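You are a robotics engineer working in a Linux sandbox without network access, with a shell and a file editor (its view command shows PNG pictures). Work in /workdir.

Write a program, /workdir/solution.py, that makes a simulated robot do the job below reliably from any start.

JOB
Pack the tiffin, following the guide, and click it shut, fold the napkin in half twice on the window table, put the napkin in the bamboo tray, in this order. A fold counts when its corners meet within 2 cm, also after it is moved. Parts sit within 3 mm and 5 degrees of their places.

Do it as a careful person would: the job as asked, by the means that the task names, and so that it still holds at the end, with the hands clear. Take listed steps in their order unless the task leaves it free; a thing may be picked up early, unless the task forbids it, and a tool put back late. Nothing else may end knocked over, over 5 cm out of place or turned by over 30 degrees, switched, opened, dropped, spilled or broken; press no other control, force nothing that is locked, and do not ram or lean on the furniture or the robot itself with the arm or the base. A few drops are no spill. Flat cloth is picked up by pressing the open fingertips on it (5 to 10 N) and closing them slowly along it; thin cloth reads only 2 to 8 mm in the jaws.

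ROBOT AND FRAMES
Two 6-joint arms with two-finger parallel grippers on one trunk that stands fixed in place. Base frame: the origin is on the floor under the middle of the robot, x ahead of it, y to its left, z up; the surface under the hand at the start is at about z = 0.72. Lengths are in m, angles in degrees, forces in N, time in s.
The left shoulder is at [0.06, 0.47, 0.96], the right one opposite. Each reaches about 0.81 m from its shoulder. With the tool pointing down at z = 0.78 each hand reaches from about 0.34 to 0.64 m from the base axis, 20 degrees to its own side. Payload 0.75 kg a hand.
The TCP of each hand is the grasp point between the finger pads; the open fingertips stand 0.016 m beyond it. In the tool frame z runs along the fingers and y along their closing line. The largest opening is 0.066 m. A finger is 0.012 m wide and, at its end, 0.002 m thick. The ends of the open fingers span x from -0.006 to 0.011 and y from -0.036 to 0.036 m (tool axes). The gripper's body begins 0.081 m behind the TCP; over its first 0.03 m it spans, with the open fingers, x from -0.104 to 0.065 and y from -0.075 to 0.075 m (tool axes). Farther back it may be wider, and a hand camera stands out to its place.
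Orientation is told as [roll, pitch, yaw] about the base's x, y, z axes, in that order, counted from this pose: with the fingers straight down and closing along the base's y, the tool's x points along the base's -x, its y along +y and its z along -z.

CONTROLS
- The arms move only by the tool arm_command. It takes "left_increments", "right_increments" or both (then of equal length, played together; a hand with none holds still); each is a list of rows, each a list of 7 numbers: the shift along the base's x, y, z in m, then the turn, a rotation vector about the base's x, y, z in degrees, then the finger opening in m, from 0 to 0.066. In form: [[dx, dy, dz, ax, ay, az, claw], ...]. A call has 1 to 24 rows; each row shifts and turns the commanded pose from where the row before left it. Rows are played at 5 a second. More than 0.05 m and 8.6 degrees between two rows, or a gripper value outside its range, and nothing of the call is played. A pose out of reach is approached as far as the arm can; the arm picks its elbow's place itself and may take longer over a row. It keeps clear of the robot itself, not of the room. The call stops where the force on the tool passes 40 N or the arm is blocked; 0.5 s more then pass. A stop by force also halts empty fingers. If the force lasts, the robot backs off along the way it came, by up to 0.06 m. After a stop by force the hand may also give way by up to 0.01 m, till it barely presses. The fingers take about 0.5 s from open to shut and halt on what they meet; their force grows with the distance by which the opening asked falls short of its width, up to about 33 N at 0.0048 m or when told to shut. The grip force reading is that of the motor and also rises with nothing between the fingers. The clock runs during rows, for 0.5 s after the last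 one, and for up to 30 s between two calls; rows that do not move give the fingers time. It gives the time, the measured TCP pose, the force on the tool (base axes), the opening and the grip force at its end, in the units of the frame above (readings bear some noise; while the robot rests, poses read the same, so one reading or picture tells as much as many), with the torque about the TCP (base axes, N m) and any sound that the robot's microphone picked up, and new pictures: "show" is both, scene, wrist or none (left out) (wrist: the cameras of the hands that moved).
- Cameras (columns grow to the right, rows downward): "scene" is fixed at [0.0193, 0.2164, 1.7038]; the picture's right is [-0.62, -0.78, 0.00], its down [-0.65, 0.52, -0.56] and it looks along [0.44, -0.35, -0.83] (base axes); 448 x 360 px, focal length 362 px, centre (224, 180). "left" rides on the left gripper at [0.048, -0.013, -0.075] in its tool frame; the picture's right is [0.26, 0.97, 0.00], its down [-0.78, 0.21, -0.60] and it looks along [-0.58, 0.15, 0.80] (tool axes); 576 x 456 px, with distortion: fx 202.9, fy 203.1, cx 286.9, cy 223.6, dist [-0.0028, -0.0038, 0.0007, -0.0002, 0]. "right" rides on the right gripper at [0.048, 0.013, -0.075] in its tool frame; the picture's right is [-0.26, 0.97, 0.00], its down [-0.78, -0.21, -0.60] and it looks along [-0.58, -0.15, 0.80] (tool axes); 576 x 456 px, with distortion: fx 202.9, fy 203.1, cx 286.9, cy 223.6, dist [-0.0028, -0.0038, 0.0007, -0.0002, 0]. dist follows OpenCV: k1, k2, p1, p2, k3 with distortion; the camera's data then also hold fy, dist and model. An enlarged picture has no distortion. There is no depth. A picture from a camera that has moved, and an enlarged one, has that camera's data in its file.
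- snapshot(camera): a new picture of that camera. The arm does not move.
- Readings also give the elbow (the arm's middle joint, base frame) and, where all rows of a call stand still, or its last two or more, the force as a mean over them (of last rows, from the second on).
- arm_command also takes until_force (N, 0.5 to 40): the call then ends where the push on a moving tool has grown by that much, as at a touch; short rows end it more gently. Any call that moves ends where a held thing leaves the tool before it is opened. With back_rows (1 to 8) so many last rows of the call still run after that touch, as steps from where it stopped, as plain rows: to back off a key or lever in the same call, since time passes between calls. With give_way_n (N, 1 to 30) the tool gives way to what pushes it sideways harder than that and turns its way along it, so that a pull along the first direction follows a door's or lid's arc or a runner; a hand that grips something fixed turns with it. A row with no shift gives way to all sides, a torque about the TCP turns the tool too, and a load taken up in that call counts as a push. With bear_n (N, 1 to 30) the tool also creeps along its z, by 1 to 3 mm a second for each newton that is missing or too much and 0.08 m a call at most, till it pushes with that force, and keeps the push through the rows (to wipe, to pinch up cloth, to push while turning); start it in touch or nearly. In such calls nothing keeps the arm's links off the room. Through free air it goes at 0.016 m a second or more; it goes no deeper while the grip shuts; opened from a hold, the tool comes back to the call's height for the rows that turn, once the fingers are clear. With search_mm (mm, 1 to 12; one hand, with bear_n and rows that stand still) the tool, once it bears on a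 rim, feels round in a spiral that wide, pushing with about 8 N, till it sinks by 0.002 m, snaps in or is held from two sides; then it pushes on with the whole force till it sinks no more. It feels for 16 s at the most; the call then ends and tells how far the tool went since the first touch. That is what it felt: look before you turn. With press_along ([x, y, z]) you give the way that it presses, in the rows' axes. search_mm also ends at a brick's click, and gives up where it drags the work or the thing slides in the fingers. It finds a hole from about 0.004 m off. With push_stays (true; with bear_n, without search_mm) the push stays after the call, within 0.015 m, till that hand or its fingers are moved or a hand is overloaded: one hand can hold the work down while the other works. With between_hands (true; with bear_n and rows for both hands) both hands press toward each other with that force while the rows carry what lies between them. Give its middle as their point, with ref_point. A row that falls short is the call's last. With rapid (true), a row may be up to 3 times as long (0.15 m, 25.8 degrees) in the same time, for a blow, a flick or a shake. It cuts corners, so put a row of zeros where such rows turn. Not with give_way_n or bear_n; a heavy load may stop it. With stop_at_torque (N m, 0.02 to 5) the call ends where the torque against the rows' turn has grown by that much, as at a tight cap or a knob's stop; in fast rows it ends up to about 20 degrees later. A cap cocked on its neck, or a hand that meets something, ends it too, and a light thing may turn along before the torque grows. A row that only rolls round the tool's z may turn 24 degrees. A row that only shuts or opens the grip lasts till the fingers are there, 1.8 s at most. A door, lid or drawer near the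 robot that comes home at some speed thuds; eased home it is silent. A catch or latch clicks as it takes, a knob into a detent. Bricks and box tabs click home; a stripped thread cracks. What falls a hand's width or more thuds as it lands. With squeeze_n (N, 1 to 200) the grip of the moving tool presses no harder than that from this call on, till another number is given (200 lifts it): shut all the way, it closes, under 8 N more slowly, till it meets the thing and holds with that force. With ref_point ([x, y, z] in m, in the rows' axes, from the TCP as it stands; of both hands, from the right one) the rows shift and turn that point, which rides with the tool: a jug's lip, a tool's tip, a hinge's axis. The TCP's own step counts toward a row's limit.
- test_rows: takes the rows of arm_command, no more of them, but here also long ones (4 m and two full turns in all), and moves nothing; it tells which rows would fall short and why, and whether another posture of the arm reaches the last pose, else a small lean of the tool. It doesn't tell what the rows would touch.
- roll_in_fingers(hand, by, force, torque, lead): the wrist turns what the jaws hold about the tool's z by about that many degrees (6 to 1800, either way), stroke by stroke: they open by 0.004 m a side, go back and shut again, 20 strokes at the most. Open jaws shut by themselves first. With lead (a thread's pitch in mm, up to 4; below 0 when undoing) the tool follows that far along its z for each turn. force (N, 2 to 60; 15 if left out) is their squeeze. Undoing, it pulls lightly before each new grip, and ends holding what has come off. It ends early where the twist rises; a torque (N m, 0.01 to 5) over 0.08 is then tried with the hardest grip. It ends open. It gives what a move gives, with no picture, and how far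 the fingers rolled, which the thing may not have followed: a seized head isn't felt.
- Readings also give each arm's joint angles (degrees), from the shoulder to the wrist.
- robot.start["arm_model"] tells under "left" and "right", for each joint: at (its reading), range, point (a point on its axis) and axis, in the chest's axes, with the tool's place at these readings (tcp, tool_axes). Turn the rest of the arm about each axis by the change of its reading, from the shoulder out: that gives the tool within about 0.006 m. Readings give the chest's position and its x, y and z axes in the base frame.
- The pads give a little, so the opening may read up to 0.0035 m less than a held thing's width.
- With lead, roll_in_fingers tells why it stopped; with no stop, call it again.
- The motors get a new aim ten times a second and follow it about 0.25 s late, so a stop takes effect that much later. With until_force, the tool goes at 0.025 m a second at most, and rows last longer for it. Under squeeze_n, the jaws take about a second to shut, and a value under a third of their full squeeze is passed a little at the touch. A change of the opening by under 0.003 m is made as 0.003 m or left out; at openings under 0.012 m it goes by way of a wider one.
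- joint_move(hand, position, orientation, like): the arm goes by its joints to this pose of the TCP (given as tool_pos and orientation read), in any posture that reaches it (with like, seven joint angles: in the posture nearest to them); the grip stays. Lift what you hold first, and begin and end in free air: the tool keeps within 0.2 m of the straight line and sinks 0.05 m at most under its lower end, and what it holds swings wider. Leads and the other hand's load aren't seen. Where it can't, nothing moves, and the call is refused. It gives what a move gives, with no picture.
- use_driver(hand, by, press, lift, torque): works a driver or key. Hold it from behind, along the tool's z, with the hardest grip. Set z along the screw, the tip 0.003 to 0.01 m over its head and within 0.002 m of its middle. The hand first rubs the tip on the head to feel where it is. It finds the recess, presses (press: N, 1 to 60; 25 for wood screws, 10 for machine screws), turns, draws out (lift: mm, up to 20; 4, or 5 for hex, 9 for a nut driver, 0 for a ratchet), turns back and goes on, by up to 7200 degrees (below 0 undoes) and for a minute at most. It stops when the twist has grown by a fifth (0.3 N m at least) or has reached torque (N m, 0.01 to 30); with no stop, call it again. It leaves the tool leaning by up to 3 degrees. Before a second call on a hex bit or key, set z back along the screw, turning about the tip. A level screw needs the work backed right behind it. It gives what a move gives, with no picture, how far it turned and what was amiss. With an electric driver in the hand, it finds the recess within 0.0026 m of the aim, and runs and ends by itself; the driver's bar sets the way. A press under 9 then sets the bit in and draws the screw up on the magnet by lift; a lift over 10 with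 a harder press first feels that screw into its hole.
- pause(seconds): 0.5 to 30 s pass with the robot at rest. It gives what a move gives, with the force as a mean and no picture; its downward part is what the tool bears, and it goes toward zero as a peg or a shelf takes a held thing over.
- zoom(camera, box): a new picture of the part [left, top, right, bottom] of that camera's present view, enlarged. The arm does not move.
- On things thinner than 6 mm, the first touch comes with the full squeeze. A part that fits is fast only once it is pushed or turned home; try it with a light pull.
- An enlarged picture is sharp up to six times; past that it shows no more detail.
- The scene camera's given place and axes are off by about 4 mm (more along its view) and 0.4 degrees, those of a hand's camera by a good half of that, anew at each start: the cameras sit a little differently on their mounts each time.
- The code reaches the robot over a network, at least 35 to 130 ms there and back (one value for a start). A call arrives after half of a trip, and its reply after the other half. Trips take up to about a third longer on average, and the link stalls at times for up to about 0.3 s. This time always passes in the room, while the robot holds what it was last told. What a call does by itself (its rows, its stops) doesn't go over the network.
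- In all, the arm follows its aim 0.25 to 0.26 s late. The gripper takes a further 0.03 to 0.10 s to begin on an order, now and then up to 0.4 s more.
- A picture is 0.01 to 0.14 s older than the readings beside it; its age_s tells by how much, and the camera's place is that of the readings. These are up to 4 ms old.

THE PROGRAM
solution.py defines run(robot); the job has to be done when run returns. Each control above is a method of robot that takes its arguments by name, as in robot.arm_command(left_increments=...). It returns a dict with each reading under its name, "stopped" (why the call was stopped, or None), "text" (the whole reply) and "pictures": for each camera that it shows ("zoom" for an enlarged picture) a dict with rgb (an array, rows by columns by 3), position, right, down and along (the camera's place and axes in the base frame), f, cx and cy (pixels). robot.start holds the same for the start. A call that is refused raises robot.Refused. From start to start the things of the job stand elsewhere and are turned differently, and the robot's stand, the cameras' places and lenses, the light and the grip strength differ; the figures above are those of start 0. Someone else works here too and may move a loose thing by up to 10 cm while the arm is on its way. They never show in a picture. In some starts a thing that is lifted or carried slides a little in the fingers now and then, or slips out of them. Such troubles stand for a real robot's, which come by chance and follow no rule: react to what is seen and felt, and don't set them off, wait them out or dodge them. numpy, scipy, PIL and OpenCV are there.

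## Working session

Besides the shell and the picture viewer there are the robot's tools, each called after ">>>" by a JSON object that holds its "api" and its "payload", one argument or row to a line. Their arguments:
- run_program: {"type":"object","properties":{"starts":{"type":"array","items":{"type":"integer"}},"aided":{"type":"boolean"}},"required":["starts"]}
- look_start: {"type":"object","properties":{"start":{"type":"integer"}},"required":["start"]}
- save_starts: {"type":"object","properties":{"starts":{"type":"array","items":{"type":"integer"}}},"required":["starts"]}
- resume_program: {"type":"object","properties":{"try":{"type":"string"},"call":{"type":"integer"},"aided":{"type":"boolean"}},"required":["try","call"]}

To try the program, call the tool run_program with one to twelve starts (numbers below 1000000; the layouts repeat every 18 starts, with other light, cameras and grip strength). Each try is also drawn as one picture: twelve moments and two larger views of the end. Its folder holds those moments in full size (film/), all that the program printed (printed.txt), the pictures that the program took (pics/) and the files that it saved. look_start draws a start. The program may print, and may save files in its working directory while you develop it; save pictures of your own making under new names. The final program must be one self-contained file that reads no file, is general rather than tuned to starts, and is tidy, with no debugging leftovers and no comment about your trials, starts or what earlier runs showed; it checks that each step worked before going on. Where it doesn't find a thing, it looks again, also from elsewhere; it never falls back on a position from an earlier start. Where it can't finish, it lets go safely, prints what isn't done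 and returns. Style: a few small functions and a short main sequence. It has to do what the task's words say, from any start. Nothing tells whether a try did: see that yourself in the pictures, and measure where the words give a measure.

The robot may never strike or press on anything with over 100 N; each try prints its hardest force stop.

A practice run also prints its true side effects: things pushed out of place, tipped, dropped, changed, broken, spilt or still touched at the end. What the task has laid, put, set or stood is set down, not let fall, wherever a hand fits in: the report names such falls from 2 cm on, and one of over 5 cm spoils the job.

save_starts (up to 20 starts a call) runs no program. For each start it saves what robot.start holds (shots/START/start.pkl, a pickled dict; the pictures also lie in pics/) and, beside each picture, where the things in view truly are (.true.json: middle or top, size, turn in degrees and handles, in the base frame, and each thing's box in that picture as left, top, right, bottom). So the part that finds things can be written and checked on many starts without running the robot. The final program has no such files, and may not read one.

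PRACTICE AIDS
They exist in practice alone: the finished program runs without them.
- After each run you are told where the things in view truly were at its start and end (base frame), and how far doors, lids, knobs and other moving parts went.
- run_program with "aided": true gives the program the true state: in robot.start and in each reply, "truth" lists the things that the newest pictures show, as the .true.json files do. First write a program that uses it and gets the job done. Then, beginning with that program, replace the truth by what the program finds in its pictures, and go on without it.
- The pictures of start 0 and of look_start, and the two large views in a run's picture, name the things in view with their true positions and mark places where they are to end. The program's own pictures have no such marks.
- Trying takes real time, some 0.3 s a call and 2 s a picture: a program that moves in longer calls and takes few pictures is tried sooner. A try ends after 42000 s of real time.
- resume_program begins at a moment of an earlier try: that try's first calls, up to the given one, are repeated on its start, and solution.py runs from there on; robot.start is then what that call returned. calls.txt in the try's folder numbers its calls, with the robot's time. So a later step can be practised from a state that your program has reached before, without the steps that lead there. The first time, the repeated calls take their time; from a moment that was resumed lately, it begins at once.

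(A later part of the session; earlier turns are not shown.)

```bash
cd /workdir && cat src/40_calib.py src/55_survey.py; cat t22.py t_tif.py; sed -n 120,206p src/50_things.py
```

```text
# ---------------------------------------------------------------- calibration

class Plan:
    """A grid on the table; pictures are laid on it as seen from above."""

    def __init__(self, centre, half, cell):
        half = np.broadcast_to(half, 2)
        self.cell = cell
        self.xy = np.stack(np.meshgrid(*[c + np.arange(-h, h, cell) for c, h in zip(centre, half)], indexing="ij"), -1)

    def lay(self, view, image, z):
        """An image on this grid at level z, and where the view really sees it."""
        pixels = np.float32(view.project(np.dstack([self.xy, np.broadcast_to(z, self.xy.shape[:2])])))
        return [cv2.remap(np.float32(layer), pixels, None, cv2.INTER_LINEAR) for layer in (image, view.free)]

    def stencil(self, half, yaw=0.0):
        """Coordinates along and across a heading, on a patch of this grid."""
        steps = np.arange(-int(half / self.cell), int(half / self.cell) + 1) * self.cell
        x, y = np.meshgrid(steps, steps, indexing="ij")
        return x * np.cos(yaw) + y * np.sin(yaw), y * np.cos(yaw) - x * np.sin(yaw)

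    def best(self, score):
        index = np.unravel_index(score.argmax(), score.shape)
        return self.xy[index], float(score[index])


def mean_under(image, shape):
    return cv2.filter2D(np.float32(image), -1, np.float32(shape / np.abs(shape).sum()), borderType=cv2.BORDER_CONSTANT)


def find_board(view):
    """The board's x, y and turn, to a centimetre or so, or None."""
    plan, found = Plan((0.5, -0.3), (0.45, 0.8), 0.005), []
    warmth, seen = plan.lay(view, view.warmth(), BOARD_Z)
    blue = seen * (warmth < -0.12)
    for yaw in np.radians(np.arange(-30, 31, 2)):
        along, across = plan.stencil(0.4, yaw)
        beyond = np.maximum(np.abs(along) - BOARD_HALF[0], np.abs(across) - BOARD_HALF[1])
        score = mean_under(blue - 0.2 * seen * (warmth > 0.1), beyond < 0) - mean_under(blue, (beyond > 0) & (beyond < 0.04))
        xy, value = plan.best(score)
        found.append((value, *xy, yaw))
    return np.array(max(found)[1:]) if max(found)[0] > 0.1 else None


def on_board(board, points):
    return points @ turn(board[2] * UP).T + at(board, 0)


def board_marks(view, board, reach):
    """Points on the board's outline in its own axes, the pixels that show them, and their normals."""
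    points, found, across = [], [], []
    warmth, tint, inside = view.warmth(), view.tints()[..., 0], view.project(at(board, BOARD_Z))
    camera = (view.pos - at(board, 0)) @ turn(board[2] * UP)
    for axis, side in ((0, -1), (0, 1), (1, -1), (1, 1)):
        along = np.arange(0.01 - BOARD_HALF[1 - axis], BOARD_HALF[1 - axis], 0.008)
        edge = np.full((len(along), 3), TABLE_Z if side * camera[axis] > BOARD_HALF[axis] else BOARD_Z)
        edge[:, axis], edge[:, 1 - axis] = side * BOARD_HALF[axis], along
        pixels = view.project(on_board(board, edge))
        outward = normals(pixels, inside)
        pixels, clear = find_edges(np.clip(warmth, -0.15, 0.15) if reach > 8 else tint, pixels, outward, reach, 0.1)
        for step in (-5, -3, 3, 5):
            beside = pixels + step * outward
            clear &= (np.sign(step) * sample(warmth, beside) > 0.04) & (sample(view.free, beside) > 0.5)
        points.append(edge[clear]), found.append(pixels[clear]), across.append(outward[clear])
    return np.vstack(points), np.vstack(found), np.vstack(across)


def disc(radius):
    return cv2.getStructuringElement(cv2.MORPH_ELLIPSE, (2 * int(radius) + 1,) * 2)


def check_marks(view):
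    """The pixels of the middles of the napkin's red checks."""
    plan = Plan((0.42, 0.1), 0.27, 0.001)
    rgb, seen = plan.lay(view, view.rgb, TABLE_Z)
    tone = cv2.GaussianBlur((rgb @ [1, -2, 1]) / (rgb.sum(2) + 20), (0, 0), 4)
    clear = cv2.erode(np.uint8(seen > 0.5), disc(11), borderValue=0) > 0
    i, j = np.nonzero(clear & (tone == cv2.dilate(tone, disc(10))) & (tone > np.maximum(0.08, cv2.erode(tone, disc(16)) + 0.06)))
    sides = np.array([[tone[i + 2, j], tone[i, j + 2]], [tone[i - 2, j], tone[i, j - 2]]])
    points = np.c_[plan.xy[i, j] + 0.001 * ((sides[0] - sides[1]) / (2 * tone[i, j] - sides.sum(0))).T, np.full(len(i), TABLE_Z)]
    return view.project(points[np.linalg.norm(points - view.pos, axis=1) < 2 * (view.pos[2] - TABLE_Z)])


def calibrate(views, board, reaches=(30, 20, 12, 6, 3, 3)):
    """Fit the arms' joint offsets, their cameras' mounts and the board's place to these views.

    They show the board's edges and the fingers; some also show the same checks of the napkin.
    """
    arms = list(dict.fromkeys(view.arm for view in views))
    spread = np.r_[0.02, 0.02, 0.05, np.tile(np.r_[np.radians([1.5, 1.5, 1.5, 3, 3, 3]), [0.002] * 6], len(arms))]
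    x = np.r_[board, *[np.r_[arm.offsets, arm.mount] for arm in arms]]
    first, readings = np.r_[board, np.zeros(len(x) - 3)], [view.arm.forward(view.q)[0] for view in views]

    def place(x):
        for arm, values in zip(arms, x[3:].reshape(-1, 2, 6)):
            arm.offsets, arm.mount = values
        for view in views:
            view.place(view.arm.offsets, view.arm.mount)
        return np.vstack([view.ground(pixels, TABLE_Z + 0.001)[:, :2] for view, pixels in zip(views, checks)])

    def misfit(x):
        spots = place(x)
        misses = [(spots[pairs[:, 0]] - spots[pairs[:, 1]]).ravel() / 0.005]
        for view, (rim, fingers) in zip(views, marks):
            for points, (_, pixels, outward) in ((on_board(x[:3], rim[0]), rim), (view.from_tool(fingers[0]), fingers)):
                misses.append(((view.project(points) - pixels) * outward).sum(1))
        miss, strays = np.concatenate(misses), np.ravel([view.tcp for view in views]) - np.ravel(readings)
        return np.r_[(x - first) / spread, strays / 0.006, miss / (1 + (8 * miss / reach) ** 2) ** 0.25]

    for reach in reaches:
        checks = [check_marks(view) if reach < 8 and len(arms) > 1 else np.zeros((0, 2)) for view in views]
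        pairs = cKDTree(place(x)).query_pairs(0.012, output_type="ndarray")
        marks = [(board_marks(view, x[:3], reach), finger_marks(view, min(reach, 12))) for view in views]
        x = least_squares(misfit, x, x_scale=spread, max_nfev=12).x
    return x[:3], sum(len(rim[0]) for rim, _ in marks), float(np.median(np.abs(misfit(x))))

# Per view: its place from the board's middle, its height, the hand's turn and lean in degrees, the opening.
BOARD_VIEWS = [(0.02, 0.17, 0.98, 0, -15, 0.066), (0.02, -0.12, 0.98, 0, -15, 0.04), (-0.03, -0.12, 0.93, -70, 0, 0.066),
               (-0.03, -0.02, 0.93, -100, 0, 0.04), (-0.05, 0.05, 0.93, 80, 0, 0.066), (0.02, 0.2, 0.92, 20, 0, 0.04)]
MORE_VIEWS = [(0.08, 0.3, 0.94, 30, 10, 0.066), (0.0, 0.3, 0.94, -40, 0, 0.066), (0.1, 0.05, 0.94, 0, 0, 0.066),
              (-0.08, 0.05, 0.94, 0, 0, 0.066), (0.03, -0.25, 0.94, -20, 0, 0.066)]


def survey_board(arm, board, places=BOARD_VIEWS):
    views = []
    for x, y, z, yaw, lean, arm.opening in places:
        rot = hand_pose(*np.radians([yaw, lean, yaw]))
        arm.move(*arm.reaching(at(board[:2] + [x, y], z) + rot @ TIP, rot))
        views.append(look(arm))
    return views


def take_stock(arm):
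    """Find the board, calibrate the arm on it, and find all things there; give also the views."""
    board = find_board(View(arm.robot.snapshot(camera="scene")["pictures"]["scene"]))
    views = survey_board(arm, board)
    bench = Bench(arm, calibrate(views, board)[0])
    for places in ([], MORE_VIEWS):
        more, bench.things = survey_board(arm, bench.board, places), []
        for kind, shape in SHAPES.items():
            bench.things += bench.search(kind, views + more, bench.board[:2] + [0.02, 0.05], (0.29, 0.45), bench.things)[:shape.count]
        missing = [kind for kind, shape in SHAPES.items() if len(bench.all(kind)) < shape.count]
        if not missing:
            return bench, views
    raise Trouble(f"not all is to be found: {', '.join(missing)}")
def run(robot):
    d=Dev(robot); tif_hooks(d,True)
    try:
        d.L.move(P(.3,.3,.95)); B=stock(d); pack_tiffin(B); d.R.move(P(.3,-.45,.98),hand_pose(0))
        if not DRY: d.scene(P(.52,-.46,.8),.12); print('END',report(d))
    except Trouble as e: print('TROUBLE',e)
    finally: d.save()
mm=lambda v,k=0:(np.array(v)*1e3).round(k).astype(float if k else int).tolist()
def nearest(d,t): return min(d.true(t.kind),key=lambda o:np.linalg.norm(d.thing(o).pos-t.pos))
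def report(d,kinds=('red tin','roti','green tin','laddoo','lid')):
    y=np.array(d.true('yellow tin')[0]['centre']); Rm=turn(D(d.true('blue board')[0]['yaw']+90)*UP); out=[]
    for k in kinds:
        for o in d.true(k):
            e=(np.array(o['centre'])-y)@Rm
            if np.hypot(*e[:2])<.05: out.append('%s%s'%(k[:2],mm(e[:2] if k in('roti','laddoo') else e))+('y%d'%np.degrees(wrap(D(o['yaw']+90)-d.board[2],np.pi)) if k=='roti' else '')+('t%d'%o['tilt'] if o['tilt'] else ''))
    return ('Y%s '%mm(y[:2])+' '.join(out)).replace(', ',',')
def tif_hooks(d,verbose=False):
    R=d.R; p=lambda *a:print(*[str(k).replace(', ',',') for k in a],end=' ')
    def dbg(tag,*a):
        if DRY: return
        if tag=='gripped': p(a[0].thing.kind,'y%d l%d'%(np.degrees(bearing(-R.rot[:,0])),np.degrees(np.arccos(-R.rot[2,2]))),'t=%.0f'%R.reply['t'])
        if tag=='held': h=a[0]; p('held',mm(h.pos-TIP),'%.1f'%a[1].support,'t%d'%nearest(d,a[1])['tilt'])
        if tag=='confirm' and (a[1].support<.55 or gap(a[0].pos,a[1].pos)>.006): p('<%s %.2f moved %d>'%(a[0].kind,a[1].support,1e3*gap(a[0].pos,a[1].pos)))
        if tag=='down': p('dn',mm(R.pos-a[1]))
        if verbose and tag in('down','open') and a[0].thing.kind=='laddoo': d.look(); p(tag,report(d,['laddoo']),'|')
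        if tag=='press' and 'heard' in R.reply['text']: p('snap',a[0])
        if tag=='inspect':
            t=a[0]; print('seen',*[mm(((k.pos-t[0].pos)@turn(d.board[2]*UP))[:2]) for k in t[1:]],report(d,[t[-1].kind]))
    globals().update(DEBUG=dbg,nap=lambda *a:None); hook(d)
def stock(d):
    if DRY:
        tb=d.true('blue board')[0]; d.board=np.r_[tb['centre'][:2],D(tb['yaw']+90)]; Thing.fit=lambda s,*a,**k:s; Hold.firm=lambda s:True; Bench.confirm=lambda *a:True
        B=Bench(d.R,d.board); B.things=[d.thing(o) for o in d.T if o['name'] in NAME]; inner=press_home; globals()['press_home']=lambda *a:inner(*a) or True
        for t in B.things: t.pos[2]=max(t.pos[2],TABLE_Z+t.shape.height)
        inner2=take
        def tk(B,t,p,r,w): print('[%s %d w%d y%d l%d]'%(t.kind[:2],1e3*room(B,t,(p,r),w),w*1e3,np.degrees(bearing(-r[:,0])),np.degrees(np.arccos(min(1,-r[2,2])))),end=' '); return inner2(B,t,p,r,w)
        globals()['take']=tk
        if os.environ.get('MOVE'): B.all('yellow tin')[0].pos[:2]+=eval(os.environ['MOVE'])
        return B
    B,d.V=take_stock(d.R); d.board=B.board
    for e in d.log: e['tag']='survey'
    print('stock err',mm(max(gap(t.pos,d.thing(nearest(d,t)).pos) for t in B.things))); return B
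def candidates(kind, views, plan, floor, most):
    """Things of a kind at the places and turns where the views' edges suit its plan best."""
    shape, scores = SHAPES[kind], []
    field = edge_field(views, plan, floor + shape.height)
    yaws = np.radians({"roti": np.arange(0, 180, 10), "tray": np.arange(-45, 45, 3)}.get(kind, [0]))
    for yaw in yaws:
        local = plan.stencil(np.hypot(*shape.core) + shape.radius + 0.004, yaw)
        along, across = (np.sign(axis) * np.maximum(np.abs(axis) - half, 0) for axis, half in zip(local, shape.core))
        band = np.abs(np.hypot(along, across) - shape.radius) < 0.0017
        twice = 2 * (np.arctan2(across, along) + yaw)
        scores.append(mean_under(field.real, band * np.cos(twice)) + mean_under(field.imag, band * np.sin(twice)))
    score, turns = np.max(scores, 0), np.argmax(scores, 0)
    peaks = np.argwhere((score == cv2.dilate(score, disc(5))) & (score > 0.15))
    peaks = sorted(map(tuple, peaks), key=lambda peak: -score[peak])[:most]
    return [Thing(kind, at(plan.xy[peak], floor[peak] + shape.height), yaws[turns[peak]]) for peak in peaks]


class Bench:
    """The board and the things on and round it, as last seen; of the stack, only its top and what lies in that."""
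    HOLLOW = ("tray", "red tin", "green tin")

    def __init__(self, arm, board):
        self.arm, self.board, self.things, self.hold = arm, board, [], None

    def all(self, kind):
        return [thing for thing in self.things if thing.kind == kind]

    def contents(self, tin):
        return [thing for thing in self.things if thing.small and not tin.small and gap(thing.pos, tin.pos) < 0.05]

    def floor(self, xy, small=False):
        """The height on which a thing would stand at these points; a small one may lie in the tray or a tin."""
        local = (xy - self.board[:2]) @ turn(self.board[2] * UP)[:2, :2]
        level = np.where((np.abs(local) < BOARD_HALF).all(-1), BOARD_Z, TABLE_Z)
        for thing in self.things:
            if small and thing.kind in self.HOLLOW:
                inside = thing.distance(np.concatenate([xy, 0 * xy[..., :1]], -1)) < -0.012
                level = np.maximum(level, inside * (thing.pos[2] - thing.shape.height + FLOOR))
        return level

    def overlap(self, thing, other):
        if thing.small and other.kind in self.HOLLOW:
            return False
        return other.distance(at(thing.pos, 0)) < min(thing.shape.radius + thing.shape.core[1], TIN_RADIUS) - 0.008

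    def search(self, kind, views, centre, half, others, level=None):
        """The things of a kind that these views show near a point, apart from the others; the surest first."""
        plan, shape, found, kept = Plan(centre[:2], half, 0.002), SHAPES[kind], [], []
        floor = self.floor(plan.xy, shape.count > 1) if level is None else np.full(plan.xy.shape[:2], level)
        for thing in candidates(kind, views, plan, floor, 6 + 6 * shape.count):
            if thing.stain(views) < 0.13:
                near = [view for view in views if gap(view.pos, thing.pos) < 1.7 * (view.pos[2] - thing.pos[2])]
                found.append((thing.fit(near or views).support - 3 * max(0, thing.stain(views) - 0.04), thing))
        DEBUG("search", kind, found)
        for merit, thing in sorted(found, key=lambda entry: -entry[0]):
            if merit > (0.45 if thing.small else 0.2) and not any(self.overlap(thing, other) for other in others + kept):
                kept.append(thing)
        return kept

    def seek(self, thing, views, half):
        """The likeliest sighting of a thing near where it was, or None."""
        others = [other for other in self.things if gap(other.pos, thing.pos) > (0 if thing.small else 0.05)]
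        foot = thing.pos[2] - thing.shape.height
        found = self.search(thing.kind, views, thing.pos, half, others, foot if foot > BOARD_Z + 0.02 and not thing.small else None)
        return found[0] if found else None

    def update(self, thing, sighting):
        for food in self.contents(thing):
            food.pos = food.pos + at(sighting.pos - thing.pos, 0)
        thing.pos, thing.rot, thing.support = sighting.pos, turn(sighting.yaw * UP), sighting.support

    def confirm(self, thing, view):
        """Find a thing again in a close view, where it was or near there; tell whether it is seen."""
        guesses = [thing.pos]
        if thing.small and thing.pos[2] < BOARD_Z + 0.03:
            levels = set(self.floor(thing.pos[:2] + ring(0.02, 0, 8)[:, :2], True))
            guesses = [view.ground(view.project(thing.pos), level + thing.shape.height) for level in levels]
        sightings = [Thing(thing.kind, pos, thing.yaw).fit([view], reach=reach) for pos in guesses for reach in (0.003, 0.008)]
        if max(sighting.support for sighting in sightings) < 0.65:
            sightings += [other for other in [self.seek(thing, [view], 0.14)] if other and other.support > 0.7]
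        best = max(sightings, key=lambda sighting: sighting.support)
        DEBUG("confirm", thing, best)
        wedged = thing.kind == "roti" and thing.pos[2] > BOARD_Z + 0.03 and best.stain([view]) < 0.045   # its sides hardly show
        seen = best.support > (0.12 if wedged else 0.35)
        if seen:
            self.update(thing, best)
        return seen
```

```bash
cd /workdir && cat src/60_tiffin.py
```

```text
# ---------------------------------------------------------------- handling

# wall: how far from its middle a thing is pinched; level: the fingertips' height over its origin;
# widths: what the jaws read on it; squeeze: the force to hold it with; lean: the best lean of the hand;
# play: how far it may sit from where it was taken, in tool axes (three shifts and three turns).
Grip = namedtuple("Grip", "wall level openings widths squeeze lean play")
TIN_GRIP = Grip(0.055, -0.024, (0.024, 0.014), (0.001, 0.008), 200, 0, (0.01, 0.01, 0.002, 0.02, 0.02, 0.02))
GRIPS = {
    "red tin": TIN_GRIP, "green tin": TIN_GRIP,
    "lid": Grip(0, 0.009, (0.045,), (0.014, 0.030), 200, 0, (0.01, 0.001, 0.002, 0.01, 0.03, 0.01)),
    "roti": Grip(0, -0.001, (0.038, 0.030), (0.014, 0.027), 8, 0, (0.01, 0.001, 0.0003, 0.002, 0.005, 0.01)),
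    "laddoo": Grip(0, -0.002, (0.054, 0.043), (0.028, 0.040), 8, 0.26, (0.01, 0.0005, 0.002, 0.01, 0.01, 0.01)),
}


def hand_points(opening):
    """Points on the fingers, the gripper's body and the cameras in tool axes, and the room that each needs."""
    fingers = [(0.004 + x * (0.006 + 0.3 * up), side * (opening / 2 + y * (0.002 + 0.3 * up)), 0.016 - up)
               for up in np.arange(0, 0.08, 0.006) for x in (-1, 0, 1) for y in (0, 1) for side in (-1, 1)]
    body = [(x, y, z) for x in np.linspace(-0.104, 0.065, 9) for y in np.linspace(-0.075, 0.075, 7) for z in (-0.081, -0.11)]
    body += [(x, y, z) for x, z in ((0.065, -0.07), (0.035, -0.06), (-0.16, -0.13)) for y in (-0.02, 0.01, 0.04)]
    return np.array(fingers + body), np.r_[np.zeros(len(fingers)), np.full(len(body), 0.005)]


def room(bench, thing, pose, opening):
    """The least gap between the hand at a pose and all but this thing."""
    points, needs = hand_points(opening)
    points = pose[0] + points @ pose[1].T
    gaps = [other.distance(points) for other in bench.things if other is not thing and gap(other.pos, pose[0]) < 0.3]
    local, own = [(p - at(bench.board, TABLE_Z)) @ turn(bench.board[2] * UP) for p in (points, thing.pos)]
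    foot = max(0.195, own[0] + 0.03)                                  # the guide leans back behind the board
    gaps += [0.87 * (foot + 0.55 * local[:, 2] - local[:, 0]), local[:, 2]]
    return (np.min(gaps, 0) - needs).min()


def away(rot):
    """The way by which a hand comes and goes: along its fingers, but steeper if they lean far."""
    return unit(UP - rot[2, 1] * rot[:, 1] - rot[:, 2])


def feasible(bench, thing, pose, opening):
    """Whether the hand can come to a pose, touching nothing but with the very fingertips."""
    way = [(pose[0] + back * away(pose[1]), pose[1]) for back in (0, 0.02, 0.05, 0.09)]
    return (all(room(bench, thing, step, opening) > least for step, least in zip(way, (-0.004, 0, 0, 0)))
            and all(bench.arm.posture(*step, 0.02) is not None for step in way))


def inner_pose(food, point, yaw, tin):
    """The hand's orientation at a point in a tin: it leans clear of the wall."""
    outward, share = bearing(point - tin.pos), min(1.0, gap(point, tin.pos) / 0.022)
    if food.kind == "roti":
        return hand_pose(wrap(yaw, np.pi), 0.07 * share, outward)
    return hand_pose(outward, GRIPS[food.kind].lean * share, outward)


def plan_grasp(bench, thing, goal=None):
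    """The best pose and opening to take a thing, or None; with a goal, such that it can be set down level there."""
    arm, grip, plans = bench.arm, GRIPS[thing.kind], []
    for tin in bench.things:
        if tin.kind.endswith("tin") and thing in bench.contents(tin):
            return *tip_pose(thing.pos + grip.level * UP, inner_pose(thing, thing.pos, thing.yaw, tin)), grip.openings[-1]
    yaws = thing.yaw + np.arange(0, 2 * np.pi, np.pi if thing.kind == "roti" else np.pi / 10)
    leans = np.arange(0, 0.25 if goal is not None and thing.kind == "roti" else 0.95, 0.1)
    for yaw, wall, lean in product(yaws, {grip.wall, -grip.wall}, leans):
        tip = thing.pos + wall * heading(yaw + np.pi / 2) + grip.level * UP
        for side in (0,) if not lean else np.arange(4) * np.pi / 2 if thing.small and lean < 0.45 else (0, np.pi):
            pose, tilt = tip_pose(tip, hand_pose(yaw, lean, yaw + side)), gap(lean * heading(side), (grip.lean, 0))
            twist = abs(wrap(yaw - bearing(tip - arm.shoulder))) + 0.5 * abs(wrap(yaw - bearing(-arm.rot[:, 0])))
            plans += [(min(room(bench, thing, pose, opening), 0.006) + 0.15 * opening - 0.012 * tilt - 0.0006 * twist, pose, opening)
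                      for opening in grip.openings]
    for _, (pos, rot), opening in sorted(plans, key=lambda plan: -plan[0]):
        arrives = goal is None or thing.small or arm.posture(pos + goal - thing.pos + 0.03 * UP, rot, 0.06) is not None
        if arrives and feasible(bench, thing, (pos, rot), opening):
            return pos, rot, opening
    return None


def travel(bench, pos, rot):
    """Go up, across above everything, and down to a pose."""
    arm, height = bench.arm, max(thing.pos[2] + thing.shape.top for thing in bench.things) + 0.055
    if gap(arm.pos, pos) > 0.04 or np.linalg.norm(turn_between(arm.rot, rot)) > 0.3:
        if arm.tip[2] < height - 0.015:
            arm.move(*arm.reaching(at(arm.tip, height), arm.rot))
        arm.move(*arm.reaching(at(pos + rot @ TIP, max(height, (pos + rot @ TIP)[2])), rot))
    arm.move(pos, rot, within=0.002)


def look_down(bench, point, height, turned=0.0):
    """A view from the hand's camera, set right above a point."""
    arm, yaw = bench.arm, bearing(point - bench.arm.shoulder) + turned
    spot = arm.shoulder + limited(at(point + 0.005 * heading(yaw) - arm.shoulder, 0), 0.62)
    arm.opening = OPEN
    travel(bench, *arm.reaching(at(spot, height), hand_pose(yaw)))
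    return look(arm)


def recover(bench, thing):
    """Look for a thing from above: round where it was, and then all over the board."""
    height = max(other.pos[2] + other.shape.top for other in bench.things) + 0.1
    views = [look_down(bench, thing.pos, height, turned) for turned in (0, 1.2)]
    sighting = bench.seek(thing, views, 0.2)
    if not sighting:
        sighting = bench.seek(thing, views + survey_board(bench.arm, bench.board), 0.5)
    if not sighting:
        raise Trouble(f"the {thing.kind} is not to be found")
    bench.update(thing, sighting)


def inspect(bench, tin, *foods):
    """Look straight down on a tin, and see where it and these things in it are."""
    view = look_down(bench, tin.pos, tin.pos[2] + 0.055)
    for thing in (tin, *foods):
        if not bench.confirm(thing, view):
            recover(bench, thing)
    DEBUG("inspect", (tin, *foods))


class Hold:
    """A thing in the fingers, and where it sits in them."""

    def __init__(self, arm, thing):
        self.arm, self.thing, self.grip = arm, thing, GRIPS[thing.kind]
        self.pos, self.rot = (thing.pos - arm.pos) @ arm.rot, arm.rot.T @ thing.rot
        self.pos[1], self.upright = np.sign(self.pos[1]) * self.grip.wall, arm.rot

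    def firm(self):
        return self.grip.widths[0] < self.arm.width < self.grip.widths[1]

    def check(self):
        if not self.firm():
            raise Mishap(f"the {self.thing.kind} is not in the fingers")

    def measure(self):
        """Look where it sits now; give the view, with the thing blotted out."""
        self.check()
        view = look(self.arm)
        seen = Thing(self.thing.kind, view.from_tool(self.pos))
        seen.rot = view.tool @ self.rot
        if seen.fit([view], np.array(self.grip.play), view.tool).support > 0.2:
            self.pos = (seen.pos - view.tcp) @ view.tool
        DEBUG("held", self, seen)
        view.hide(np.vstack([seen.points(), seen.points() - (not seen.small) * seen.shape.height * UP]), 4)
        return view

    def pose(self, goal, rot):
        """The hand's pose, turned so, that brings the thing's foot to where it stands at goal."""
        return goal - rot @ self.pos + limited(self.thing.shape.height * at(rot @ self.rot @ UP, 0), 0.003), rot


def take(bench, thing, pos, rot, opening):
    """Go to a thing, see that it is still there, and lift it; tell whether it was."""
    arm, grip = bench.arm, GRIPS[thing.kind]
    arm.opening = opening
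    for rise in (0.05, 0.0):
        planned, yaw = thing.pos, thing.yaw
        travel(bench, pos + (rise + thing.shape.top - grip.level + 0.012) * away(rot), rot)
        if not bench.confirm(thing, look(arm)):
            recover(bench, thing)
            return False
        spin = (thing.kind == "roti") * wrap(thing.yaw - yaw, np.pi)
        if gap(thing.pos, planned) > 0.008 or abs(spin) > 0.15:
            return False
        pos, rot = thing.pos + turn(spin * UP) @ (pos - planned), turn(spin * UP) @ rot
    arm.move(pos + 0.012 * away(rot), rot, step=0.012, within=0.0015)
    arm.move(pos, rot, step=0.006, within=0.0012)
    arm.grip(0.0, squeeze_n=grip.squeeze)
    bench.hold = Hold(arm, thing)
    DEBUG("gripped", bench.hold, pos)
    arm.move(pos + 0.04 * away(rot), rot, step=0.012)
    bench.hold.check()
    return True


def set_down(bench, goal, rot, clear, opening, drop=-0.002, shake=0.0):
    """Lower the held thing from so far above its goal, shake it into its seat, open the fingers and draw them out."""
    arm, hold = bench.arm, bench.hold
    pos, rot = hold.pose(goal, rot)
    arm.move(pos + clear * UP, rot, step=0.012, within=0.001)
    arm.move(pos + max(drop, 0.003) * UP, rot, step=0.005, within=0.0008)
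    if drop < 0.003:
        arm.move(pos + drop * UP, rot, step=0.003)
    if shake:
        arm.follow([(pos + drop * UP + shift, rot) for shift in [*ring(shake, 0, 10), shake * heading(0), 0, 0]])
    hold.check()
    DEBUG("down", hold, pos)
    bench.hold, hold.thing.pos, hold.thing.rot = None, goal, turn(bearing(rot @ hold.rot[:, 0]) * UP)
    arm.grip(opening, 3)
    DEBUG("open", hold, pos)
    arm.follow([(pos + drop * UP + rise * away(rot), rot) for rise in (0.003, 0.006, 0.01, 0.015, 0.022, 0.032, 0.045, 0.06)])


def free_spots(bench, thing):
    """Places on the board in easy reach: first the near ones with room all round."""
    xs, ys = (np.linspace(-half, half, int(half / 0.01)) for half in BOARD_HALF - thing.shape.radius - 0.03)
    grid = on_board(bench.board, np.array([(x, y, BOARD_Z) for x in xs for y in ys]))
    spots = np.array([spot for spot in grid if 0.33 < gap(spot, bench.arm.shoulder) < (0.61 if thing.small else 0.53)])
    others = [other for other in bench.things if other is not thing and other not in bench.contents(thing)]
    roomy = np.minimum(np.min([other.distance(spots) for other in others], 0), thing.shape.radius + 0.07)
    return spots[np.argsort(0.05 * np.linalg.norm(spots - thing.pos, axis=1) - roomy)], others


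def put_aside(bench):
    """Set the held thing down on a free part of the board, so that it stands level."""
    hold, shoulder = bench.hold, bench.arm.shoulder
    for spot in free_spots(bench, hold.thing)[0]:
        goal = spot + hold.thing.shape.height * UP
        rot = turn(hold.thing.small * wrap(bearing(goal - shoulder) - bearing(hold.thing.pos - shoulder)) * UP) @ hold.upright
        rot = hand_pose(bearing(goal - shoulder)) if hold.thing.kind == "laddoo" else rot
        if feasible(bench, hold.thing, hold.pose(goal, rot), hold.grip.openings[0]):
            travel(bench, *hold.pose(goal + 0.03 * UP, rot))
            return set_down(bench, goal, rot, 0.012, hold.grip.openings[0])
    raise Trouble(f"there is no room to put down the {hold.thing.kind}")


def drag_stack(bench, tin, thing):
    """Pinch the top tin's rim and draw the stack away from a thing."""
    arm, (spots, others) = bench.arm, free_spots(bench, tin)
    for spot in spots:
        way = at(tin.pos, BOARD_Z) + np.linspace(0.1, 1, 10)[:, None] * at(spot - tin.pos, 0)
        if gap(spot, tin.pos) < 0.14 and gap(spot, thing.pos) > gap(tin.pos, thing.pos) + 0.03 and min(other.distance(way).min() for other in others) > TIN_RADIUS:
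            break
    else:
        raise Trouble("there is no room to move the tiffin to")
    shift, arm.opening = at(spot - tin.pos, 0), 0.024
    pos, rot = tip_pose(tin.pos + 0.055 * unit(shift) - 0.012 * UP, hand_pose(wrap(bearing(shift) + np.pi / 2, np.pi)))
    travel(bench, pos + 0.025 * UP, rot)
    arm.move(pos, rot, step=0.008, within=0.002)
    arm.grip(0.0, squeeze_n=200)
    arm.move(pos + shift, rot, step=0.005)
    arm.grip(0.024, 2)
    arm.move(arm.pos + 0.05 * UP, step=0.01)
    bench.update(tin, Thing(tin.kind, tin.pos + shift))
    inspect(bench, tin)


def fetch(bench, thing, goal, stack):
    """Get a thing into the fingers; where it is hard to get at, look again, and move it or the stack."""
    sure = False
    for _ in range(8):
        if bench.hold:
            return bench.hold
        if plan := plan_grasp(bench, thing, goal):
            take(bench, thing, *plan)
        elif not sure:
            recover(bench, thing)
        elif plan := plan_grasp(bench, thing):
            if take(bench, thing, *plan):
                put_aside(bench)
        elif stack.kind != "yellow tin" and gap(stack.pos, thing.pos) < 0.25:
            drag_stack(bench, stack, thing)
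        else:
            break
        sure = not plan
    raise Mishap(f"the {thing.kind} cannot be taken")


def regain(bench):
    """After a mishap: go up, and if the held thing has got away, look for it."""
    arm, hold = bench.arm, bench.hold
    arm.grip(arm.opening, 2)
    below = arm.pos + arm.rot @ hold.pos if hold else None
    arm.move(*arm.reaching(arm.tip - 0.04 * arm.rot[:, 2], arm.rot))
    if hold and not hold.firm():
        bench.hold, thing = None, hold.thing
        thing.pos = at(below, BOARD_Z + thing.shape.height)
        recover(bench, thing)


def persist(step, bench, thing, *place):
    """Repeat a step till it is seen to have worked."""
    for _ in range(6):
        try:
            if step(bench, thing, *place):
                return
        except Mishap as mishap:
            print(f"{thing.kind}: {mishap}; trying again")
            regain(bench)
    raise Trouble(f"the {thing.kind} is not in its place")


# ---------------------------------------------------------------- the tiffin

# Per piece: its place in the tin, in the board's axes, and how high over its middle the fingertips have to stay.
ROTI_SLOTS = [(0, 0.024, -0.005), (0, -0.024, -0.005), (0, 0, 0.01)]
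LADDOO_SLOTS = [(0.0195 * x, 0.0195 * y, 0.001) for x, y in ((1, -1), (-1, 1), (1, 1), (-1, -1))]


def seat(tier, base):
    """Where a tin or the lid sits on the tin below it."""
    return base.pos + (tier.shape.height - NESTING) * UP


def press_home(bench, tier):
    """Press on the middle of a tin's floor, or on the lid's knob; tell whether it is heard to catch."""
    arm, outward = bench.arm, unit(at(tier.pos - bench.arm.shoulder, 0))
    level = tier.pos[2] + (tier.shape.top if tier.kind == "lid" else FLOOR - tier.shape.height)
    down = -UP - 0.25 * outward                 # the soft arm would slide outward under a push straight down
    arm.opening = 0.008
    pos, rot = arm.reaching(at(tier.pos, level), hand_pose(bearing(outward)))
    travel(bench, pos + 0.006 * UP, rot)
    for force in (8, 16, 23, 30):
        reply = play({arm: [[0] * 6 + [arm.opening]] * 7}, bear_n=force, press_along=list(unit(down)))
        DEBUG("press", force, pos)
        if "heard: snap" in reply["text"]:
            break
    for _ in range(6):
        if arm.pos[2] < pos[2] + 0.02:
            play({arm: [[*(-0.008 * down), 0, 0, 0, arm.opening]] * 4})
    return "heard: snap" in reply["text"]


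def stack(bench, tier, base):
    """Set a tin or the lid on the top tin and press it home."""
    hold = fetch(bench, tier, seat(tier, base), base)
    rot = hand_pose(bearing(base.pos - bench.arm.shoulder))
    aside = rot @ ([0.02, -0.14, 0.06] if hold.pos[1] >= 0 else [0, 0.12, 0.06])     # from here the base is in sight
    travel(bench, *bench.arm.reaching(hold.pose(seat(tier, base) - aside, rot)[0] + rot @ TIP, rot))
    if not bench.confirm(base, hold.measure()):
        put_aside(bench)
        recover(bench, base)
        return False
    bench.arm.move(*hold.pose(seat(tier, base) + 0.035 * UP, hold.upright))
    hold.measure()
    set_down(bench, seat(tier, base), hold.upright, 0.012, hold.grip.openings[-1], shake=0.003)
    inspect(bench, tier)
    if gap(tier.pos, base.pos) > 0.006 or not press_home(bench, tier):
        return False
    bench.things = [thing for thing in bench.things if thing is tier or gap(thing.pos, tier.pos) > 0.05]
    return True


def pack(bench, food, tin, slot):
    """Lay a roti or a laddoo at its place in a tin."""
    offset, yaw = turn(bench.board[2] * UP) @ at(slot, food.shape.height + FLOOR - tin.shape.height), bench.board[2]
    hold = fetch(bench, food, tin.pos + offset, tin)
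    rot, planned = inner_pose(food, tin.pos + offset, yaw, tin), tin.pos
    travel(bench, *hold.pose(tin.pos + 0.055 * UP, rot))
    if not bench.confirm(tin, hold.measure()):
        put_aside(bench)
        recover(bench, tin)
    if not bench.hold or gap(tin.pos, planned) > 0.008:
        return False
    drop = np.clip(slot[2] + TIP[2] - hold.pos[2], 0, 0.015)
    set_down(bench, tin.pos + offset, rot, food.shape.height + food.shape.top, hold.grip.openings[-1], drop)
    inspect(bench, tin, food)
    food.tries += 1
    return gap(food.pos, tin.pos + offset) < (0.003 if food.tries < 3 and any(slot[:2]) else 0.012)


def next_food(bench, kind, tin):
    """The nearest loose piece that is easy to take."""
    loose = sorted(set(bench.all(kind)) - set(bench.contents(tin)), key=lambda food: gap(food.pos, bench.arm.shoulder))
    return next((food for food in loose if plan_grasp(bench, food, tin.pos)), loose[0])


def pack_tiffin(bench):
    """Follow the guide: the red tin, three rotis, the green tin, four laddoos, the lid."""
    (yellow,), (red,), (green,), (lid,) = map(bench.all, ("yellow tin", "red tin", "green tin", "lid"))
    inspect(bench, yellow)
    for tin, base, kind, slots in ((red, yellow, "roti", ROTI_SLOTS), (green, red, "laddoo", LADDOO_SLOTS)):
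        persist(stack, bench, tin, base)
        for slot in slots:
            persist(pack, bench, next_food(bench, kind, tin), tin, slot)
    persist(stack, bench, lid, green)
```

```bash
cd /workdir && cat t40.py t41.py; for r in 080 090 091 092 093 094 095 100; do for d in runs/${r}_*; do echo "== $d"; head -c 900 $d/printed.txt; echo; done; done
```

```text
CASES={19:(P(.386,.033,TABLE_Z),-149),28:(P(.390,.036,TABLE_Z),-148),18:(P(.383,.031,TABLE_Z),-149)}
S=19; VAR=[(.046,.022,9),(.046,.014,18),(.046,.022,18),(.052,.026,9),(.046,.03,9),(.066,.03,9),(.046,.022,9)]
def run(robot):
    d=Dev(robot,'/workdir/data/s89_%d.pkl'%S); L,R=d.L,d.R; m=lambda v:str((np.array(v)*1e3).round().astype(int).tolist()).replace(' ',''); globals().update(DEBUG=lambda t,*a:print(m(list(a[0].values())),end=' ') if t=='pressed' else None)
    if DRY: globals().update(stripes=lambda *a:0); Cloth.recentre=lambda s,b:b.middle; L.move(P(.33,.3,.96),hand_pose(.5))
    R.move(P(.33,-.3,.95)); an=D(CASES[S][1]); box=Box(CASES[S][0],np.array([.13,.26]),an,turn(an*UP).T[:2]); (inward,across),back=box.axes,box.angle+np.pi; red=across; rows=[]
    def meas(tag,c0=None):
        if DRY: return 0
        v=d.look(L); ims.append(cv2.resize(v.rgb[120:280,190:410,::-1].clip(0,255).astype(np.uint8),None,fx=1.1,fy=1.1)); c=corners(d)
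        if c0 is not None: print(tag,m((c-c0)@across*[1,-1,-1,1]),end=' ')
        return c
    L.opening=.046; pose=hover({L:L.reaching(box.middle-.045*inward,hand_pose(back,.27,an),an+np.pi/2)},box,red)[L]
    for w,g,f in VAR:
        ims=[]; print('\n',(w,g,f),end=' '); PRESS['bear_n']=9; L.opening=w; press_astride({L:pose},red); PRESS['bear_n']=f; stroke({L:[w]*3}); c0=meas(''); DRY or print('reg',m([(c0[3]-c0[0])@across,(c0[2]-c0[1])@across]),end=' ')
        stroke({L:np.linspace(w,w-g,int(g/.004)+1)[1:]}); meas('ruck',c0); z=L.tip[2]
        lift_off([L],.003); print('up',m([L.tip[2]-z]),end=' '); meas('',c0); L.grip(0.,2); meas('shut',c0); print('W',round(L.width*1e3,1),end=' ')
        PRESS['bear_n']=9; stroke({L:[0,0,0,0,*np.linspace(.012,w,7),w]}); lift_off([L],.016); meas('back',c0)
        if not DRY: rows.append(np.hstack(ims)); cv2.imwrite('m.png',np.vstack(rows))
CASES={19:(P(.386,.033,TABLE_Z),-149),28:(P(.390,.036,TABLE_Z),-148),18:(P(.383,.031,TABLE_Z),-149)}
S=19; VAR=[(.046,20,0,4),(.046,9,0,4),(.046,9,2,4),(.046,9,-2,4),(.046,5,0,4),(.04,20,0,4),(.04,9,0,4),(.046,28,0,4),(.046,9,0,1),(.046,14,0,4),(.046,9,0,4)]
def run(robot):
    d=Dev(robot,'/workdir/data/s89_%d.pkl'%S); L,R=d.L,d.R; m=lambda v:str((np.array(v)*1e3).round().astype(int).tolist()).replace(' ',''); globals().update(DEBUG=lambda t,*a:print(m(list(a[0].values())),end=' ') if t=='pressed' else None)
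    if DRY: globals().update(stripes=lambda *a:0); Cloth.recentre=lambda s,b:b.middle; L.move(P(.33,.3,.96),hand_pose(.5))
    R.move(P(.33,-.3,.95)); an=D(CASES[S][1]); box=Box(CASES[S][0],np.array([.13,.26]),an,turn(an*UP).T[:2]); (inward,across),back=box.axes,box.angle+np.pi; red=across; ims=[]
    def meas(tag,c0=None):
        if DRY: return 0
        v=d.look(L); c=corners(d)
        if tag=='ruck': ims.append(cv2.resize(v.rgb[120:280,190:410,::-1].clip(0,255).astype(np.uint8),None,fx=1.1,fy=1.1)); cv2.imwrite('m.png',np.vstack([np.hstack((ims+[ims[0]*0]*12)[i:i+6]) for i in (0,6)]))
        if c0 is not None: print(tag,m((c-c0)@across*[1,-1,-1,1]),end=' ')
        return c
    L.opening=.046; pose=hover({L:L.reaching(box.middle-.045*inward,hand_pose(back,.27,an),an+np.pi/2)},box,red)[L]
    for w,f,t,n in VAR:
        print('\n',(w,f,t,n),end=' '); PRESS['bear_n']=9; L.opening=w; press_astride({L:pose},red); PRESS['bear_n']=f; spin=D(t)*inward
        play({L:[[*np.cross(L.rot@TIP,spin),*np.degrees(spin),w]]+[[0]*6+[w]]*4},**PRESS); c0=meas(''); tip=L.tip; print('tilt %.1f'%np.degrees(L.rot[2,1]*np.sign(L.rot[:,1]@across)),end=' ')
        stroke({L:[*np.linspace(w,w-.016,n+1)[1:],w-.016]}); meas('ruck',c0); print('mv',m([(L.tip-tip)@across]),round(L.width*1e3),end=' ')
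        stroke({L:[*np.linspace(w-.016,w+.003,5)[1:],w+.003]}); lift_off([L],.016); meas('back',c0)
== runs/080_start4
(4, 1) [1] p [0,-7] R [-3,5,8,3] [15,5,8,16] back [-2,7,11,5] [26,12,14,27] edge [12] at [10,7] 
press [-2,5,9,6] [26,14,18,26] hump [0,10,15,19] [26,10,12,14] clamp [-1,11,24,32] [25,9,2,4] w 0.0022 0.0044 up [-6,12,39,38] [41,9,-6,1] 
way -59 hang [[13,52,14]] down [[37,19,2],[18,130,-8]] MAX 158 [5, 0]
way 121 hang [[18,48,18]] down [[-26,61,-2],[-28,-155,-11]] MAX 186 [0, 0]left [[-29,60,-4],[-28,-156,-11]] MAX 187 
== runs/090_start19

 (0.046, 0.022, 9) [1] reg [-1,-1] ruck [13,1,11,14] up [3]  [10,1,12,10] shut [11,13,28,14] W 8.9 back [1,-1,3,2] 
 (0.046, 0.014, 18) [-2] reg [0,-5] ruck [14,-2,1,13] up [3]  [8,-2,4,8] shut [14,12,22,15] W 2.5 back [-1,-1,-1,0] 
 (0.046, 0.022, 18) [-8] [1] reg [1,-5] ruck [18,2,7,17] up [4]  [13,4,10,12] shut [17,11,21,35] W 2.5 back [-1,-7,-2,12] 
 (0.052, 0.026, 9) [5] [1] reg [14,-10] ruck [18,12,9,18] up [2]  [12,8,10,14] shut [29,7,23,31] W 4.6 back [4,-6,5,4] 
 (0.046, 0.03, 9) [3] [0] reg [13,-20] ruck [21,14,14,22] up [2]  [16,15,15,16] shut [20,13,27,27] W 2.9 back [7,-3,3,6] 
 (0.066, 0.03, 9) [5] [-3] [4] [-3] reg [12,-24] ruck [23,14,17,22] up [2]  [20,14,17,19] shut [29,23,31,32] W 8.6 back [-4,-3,-8,-1] 
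 (0.046, 0.022, 9) [2] reg [15,-19] ruck [15,11,11,14] up [4]  [13,13,14,12] shut [14,15,34,20] W 2.7 back [4,-2,10,3] 
== runs/091_start19

 (0.046, 20, 0, 4) [-6] [4] [-1] tilt 0.6 ruck [14,3,5,12] mv [3] 28 back [2,2,1,0] 
 (0.046, 9, 0, 4) [-5] [-1] tilt 0.3 ruck [9,9,9,9] mv [0] 29 back [-2,1,-1,-2] 
 (0.046, 9, 2, 4) [-3] [-5] [-3] tilt 1.8 ruck [9,5,6,9] mv [-1] 28 back [-3,4,4,-4] 
 (0.046, 9, -2, 4) [-5] [-3] tilt -1.3 ruck [0,7,7,2] mv [1] 28 back [-4,0,0,-4] 
 (0.046, 5, 0, 4) [-6] [-1] tilt 0.2 ruck [9,10,11,9] mv [0] 29 back [-1,0,0,-2] 
 (0.04, 20, 0, 4) [-8] [-1] tilt 0.6 ruck [15,4,5,15] mv [4] 23 back [-1,2,2,0] 
 (0.04, 9, 0, 4) [-7] [-3] [-2] tilt 0.6 ruck [10,9,9,11] mv [1] 22 back [-1,1,1,-1] 
 (0.046, 28, 0, 4) [-12] [7] [-7] [-4] tilt 0.9   !! t=460.4 ['stopped in row 2 (left hand): the held thing left the tool; the commanded pose is now the measured one']
ruck [8,1,1,9] mv [3] 35 back [8,1,1,8] 
 (0.046, 9, 0, 1) [3] [9] [1] tilt 0.3 ruck [9,7,8,9] mv [0] 30 back [-3,-1,-1,-3] 
 (0.046, 14, 0, 4) [10]
== runs/092_start19
19 [1, 0.046, 0.016, 0, 0.004] r+6l+3 r+0l-4 l+3 pre [8,2,8,9] back [3,-3,-1,3] g [9,0,7,9] shutL [12,9,19,17] w 8.4 w 4.4 right [12,9,18,16] w 8.4 4.4 w 8.4 1.7 hang [[-7,-30,23,13],[65,-92,-25,52],[24,-18,-17,10]] left [[-19,-27,53,-6],[78,-84,-77,83]] MAX2 171 t=236

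== runs/093_start19
19 [0, 0.046, 0.016, 1, 0.004] l-4 l+1 g [9,7,8,9] shutL [18,14,13,18] w 2.3 r+4 r-2 w 3.2 right [14,9,8,15] w 2.3 3.2 w 2.3 2.7 hang [[-9,-3,5,7],[-3,-5,3,4],[2,-2,-3,2]] left [[-11,-1,5,7],[5,-8,1,2]] MAX2 19 t=241

== runs/094_start19
19 [1, 0.046, 0.016, 1, 0.004] l-4 l-0 pre [10,7,8,10] back [1,0,0,1] g [10,7,8,8] shutL [12,16,15,12] w 2.5 r+0 w 1.7 right [10,13,13,10] w 2.5 1.7 w 2.5 1.7 hang [[-24,-19,22,21],[-3,-4,7,0],[2,0,-1,1]] left [[-14,-4,8,9],[-9,-16,16,9]] MAX2 34 t=237

== runs/095_start19
19 [1, 0.04, 0.016, 0, 0] r+3l-1 r-5 r+3 pre [10,9,10,10] back [2,0,2,2] g [11,8,9,11] w 2.5 shutL [17,13,29,23] w 2.5 w 7.2 w 8.0 w 1.7 right [18,13,27,22] w 2.5 1.7 w 2.3 1.7 hang [[-11,-9,5,14],[4,-16,7,5],[10,-6,-7,4]] left [[-16,2,8,5],[-2,-22,14,10]] MAX2 37 t=244

== runs/100_start11
{'RIN': 0.05} calib 271 0.22
calibL 470 0.13
box [439,129] [260,261] -5 ph [-3, -13] l-5r+3 l+2r-2 w 2.2 4.2 w 2.2 2.6 w 1.9 1.9 hang [[-1],[-10]] left [[2,6],[-7,3]] MAX1 7 t=137
box [398,32] [130,260] -147 l-1 g [11,0,9,10] left [9,-1,20,11] w 1.8 back [-4,4,9,-2] l+5 l-4 l-2 g [9,6,7,8] left [22,9,25,24] w 2.9 r+6 r+0 w 1.9 right [-4,-3,-4,-4] w 1.9 back [-2,-3,-3,-2] r-10 r-5 r-3 w 2.2 right [0,2,-2,0] w 2.2 w 2.9 2.2 hang [[-15,-13,8,20],[-13,-44,31,27],[5,-14,3,4]] left [[-25,2,10,13],[-10,-42,30,22]] MAX2 72 t=335

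== runs/100_start14
{'RIN': 0.057} calib 278 0.27
calibL 512 0.19
box [516,140] [262,255] 11 ph [-2, 10] rest [-87,-59] rest [-15,-6] rest [1,2] rest [1,2] box [419,87] [257,258] 9 l-1r-1 w 2.0 2.8 w 2.0 1.6 hang [[-4],[5]] left [[1,-10],[14,-9]] MAX1 17 t=149
box [396,36] [132,266] -147 l-1 g [8,9,10,10] left [7,10,18,16] w 2.0 r+3 r+2 w 2.4 right [-1,-2,-3,-2] w 2.4 w 2.0 2.0 hang [[19,-23,-17,21],[49,-65,-50,66],[16,-16,-16,16]] left [[-17,-13,30,1],[62,-70,-60,68]] MAX2 139 t=242

== runs/100_start18
{'RIN': 0.05} calib 272 0.28
calibL 453 0.09
box [424,66] [255,258] -18 ph [0, -12] l-1r+0 w 2.3 2.0 w 2.0 2.0 hang [[-3],[-11]] left [[6,5],[-10,3]] MAX1 10 t=122
box [394,34] [129,259] -147 l-3 l-1 g [11,6,9,11] left [6,4,20,12] w 2.0 r+4 r-1 w 3.6 right [-4,-2,-5,-1] w 3.6 w 2.0 2.6 hang [[3,-26,-4,28],[27,-62,-3,38],[13,-15,-15,16]] left [[-7,-35,36,6],[28,-64,-6,41]] MAX2 112 t=226

== runs/100_start23
{'RIN': 0.057} calib 242 0.25
calibL 423 0.11
box [378,104] [258,256] -7 ph [-2, -11] l-2r+1 w 2.4 2.8 w 2.0 1.6 hang [[-3],[-6]] left [[7,2],[-3,2]] MAX1 7 t=116
box [396,34] [130,258] -148 l-3 l-0 g [9,0,7,8] left [9,-3,20,11] w 1.6 back [-6,4,15,-4] l+3 l-4 l+8 l-0 g [11,4,5,10] left [29,5,23,28] w 2.8 r+6 r+2   !! t=250.4 ['stopped in row 3 (right hand): the held thing left the tool; the commanded pose is now the measured one']
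w 26.4 w 2.0 right [-6,-2,-4,-5] w 2.0 w 2.8 2.0 hang [[-7,-3,4,7],[4,-26,11,11],[4,-20,7,10]] left [[-16,18,-2,0],[8,-25,10,8]] MAX2 47 t=277

== runs/100_start28
{'RIN': 0.053, 'RAISED': True} calib 278 0.23
calibL 510 0.17
box [444,132] [260,259] 2 ph [-3, -13] l-1r+0 w 3.2 2.2 w 1.7 1.9 hang [[-1],[-7]] left [[6,0],[-5,-1]] MAX1 6 t=122
box [399,34] [130,261] -148 l-2 g [9,9,10,9] left [11,10,22,11] w 2.1 r+2 g [-1,-2,-3,-1] right [-1,-4,-4,-1] w 2.7 w 2.1 2.7 hang [[-14,-3,6,11],[-1,-12,7,5],[2,-4,0,3]] left [[-27,3,9,15],[13,-14,3,-3]] MAX2 45 t=208

== runs/100_start5
{'RIN': 0.053, 'RAISED': True} calib 246 0.23
calibL 436 0.1
box [378,102] [258,256] -7 ph [-2, -12] l-3r-1 l+0 w 1.8 1.8 w 1.8 1.8 hang [[-5],[-11]] left [[5,4],[-6,4]] MAX1 7 t=131
box [399,36] [129,258] -148 l+1 g [11,8,8,11] left [14,20,29,18] w 2.7 r+6 r+2 g [-1,0,0,0] right [0,0,1,0] w 0.0 back [-4,5,6,-3] r-12 r+1 g [0,0,0,-1] right [-1,-4,-5,-1] w 1.8 back [1,-1,-1,1] r-8 r+1 g [-1,-1,-1,0] right [-1,-3,-4,-1] w 1.8 back [2,-2,-2,3] r-1 g [-1,-2,-3,-1] right [-3,-3,-3,-3] w 1.9 back [0,-1,-1,0] w 2.7 45.8 hang [[-9,-4,8,5],[1,0,1,-1],[4,-3,-4,3]] left [[-13,3,6,4],[3,-9,5,1]] MAX2 21 t=349
```

```bash
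cd /workdir
cat > t45.py <<'E'
CASES={19:(P(.386,.033,TABLE_Z),-149),28:(P(.390,.036,TABLE_Z),-148),18:(P(.383,.031,TABLE_Z),-149)}
S=19
def run(robot):
    d=Dev(robot,'/workdir/data/s89_%d.pkl'%S); L,R=d.L,d.R; globals().update(DEBUG=lambda t,*a:None)
    if DRY: globals().update(stripes=lambda *a:0); Cloth.recentre=lambda s,b:b.middle; L.move(P(.33,.3,.96),hand_pose(.5))
    R.move(P(.33,-.3,.95)); an=D(CASES[S][1]); box=Box(CASES[S][0],np.array([.13,.26]),an,turn(an*UP).T[:2]); (inward,across),back=box.axes,box.angle+np.pi
    w=L.opening=.046; pose=hover({L:L.reaching(box.middle-.04*inward,hand_pose(back,.27,an),an+np.pi/2)},box,across)[L]
    tilt=lambda:np.degrees(L.rot[2,1]*np.sign(L.rot[:,1]@across))
    def show(): T=np.array(L.reply['left_ft_torque']); Tt=T-np.cross(L.rot@TIP,L.force); print('%.1f:%.2f/%.1f'%(tilt(),Tt@inward,(L.tip[2]-.72)*1e3),end=' ')
    def rock(t,f,n=3,**o):
        spin=D(t)*inward; play({L:[[*np.cross(L.rot@TIP,spin),*np.degrees(spin),w]]+[[0]*6+[w]]*n},**dict(PRESS,bear_n=f,**o)); show()
    press_on({L:pose}); show()
    for f in (9,20):
        print('\nF',f,end=' ')
        for t in [0,1,1,1,-1,-1,-1,-1,-1,-1,1,1,1]: rock(t,f)
        print(L.force,L.tip)
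    for t in (3,-3):
        print('\ngive',t,end=' '); rock(t,15)
        for _ in range(3): rock(0,15,8,give_way_n=8)
        print(L.tip)
E
cat t_common.py t_naph.py t45.py > t.py; ./build.sh t.py; DRY=1 python3 dry.py 19 2>&1 | tail -3 | cut -c1-200
```

```text
give -3 0.6:0.00/14.1 0.6:0.00/14.1 0.6:0.00/14.1 0.6:0.00/14.1 [0.418 0.06  0.734]
dry ok 67.59999999999997 42
```

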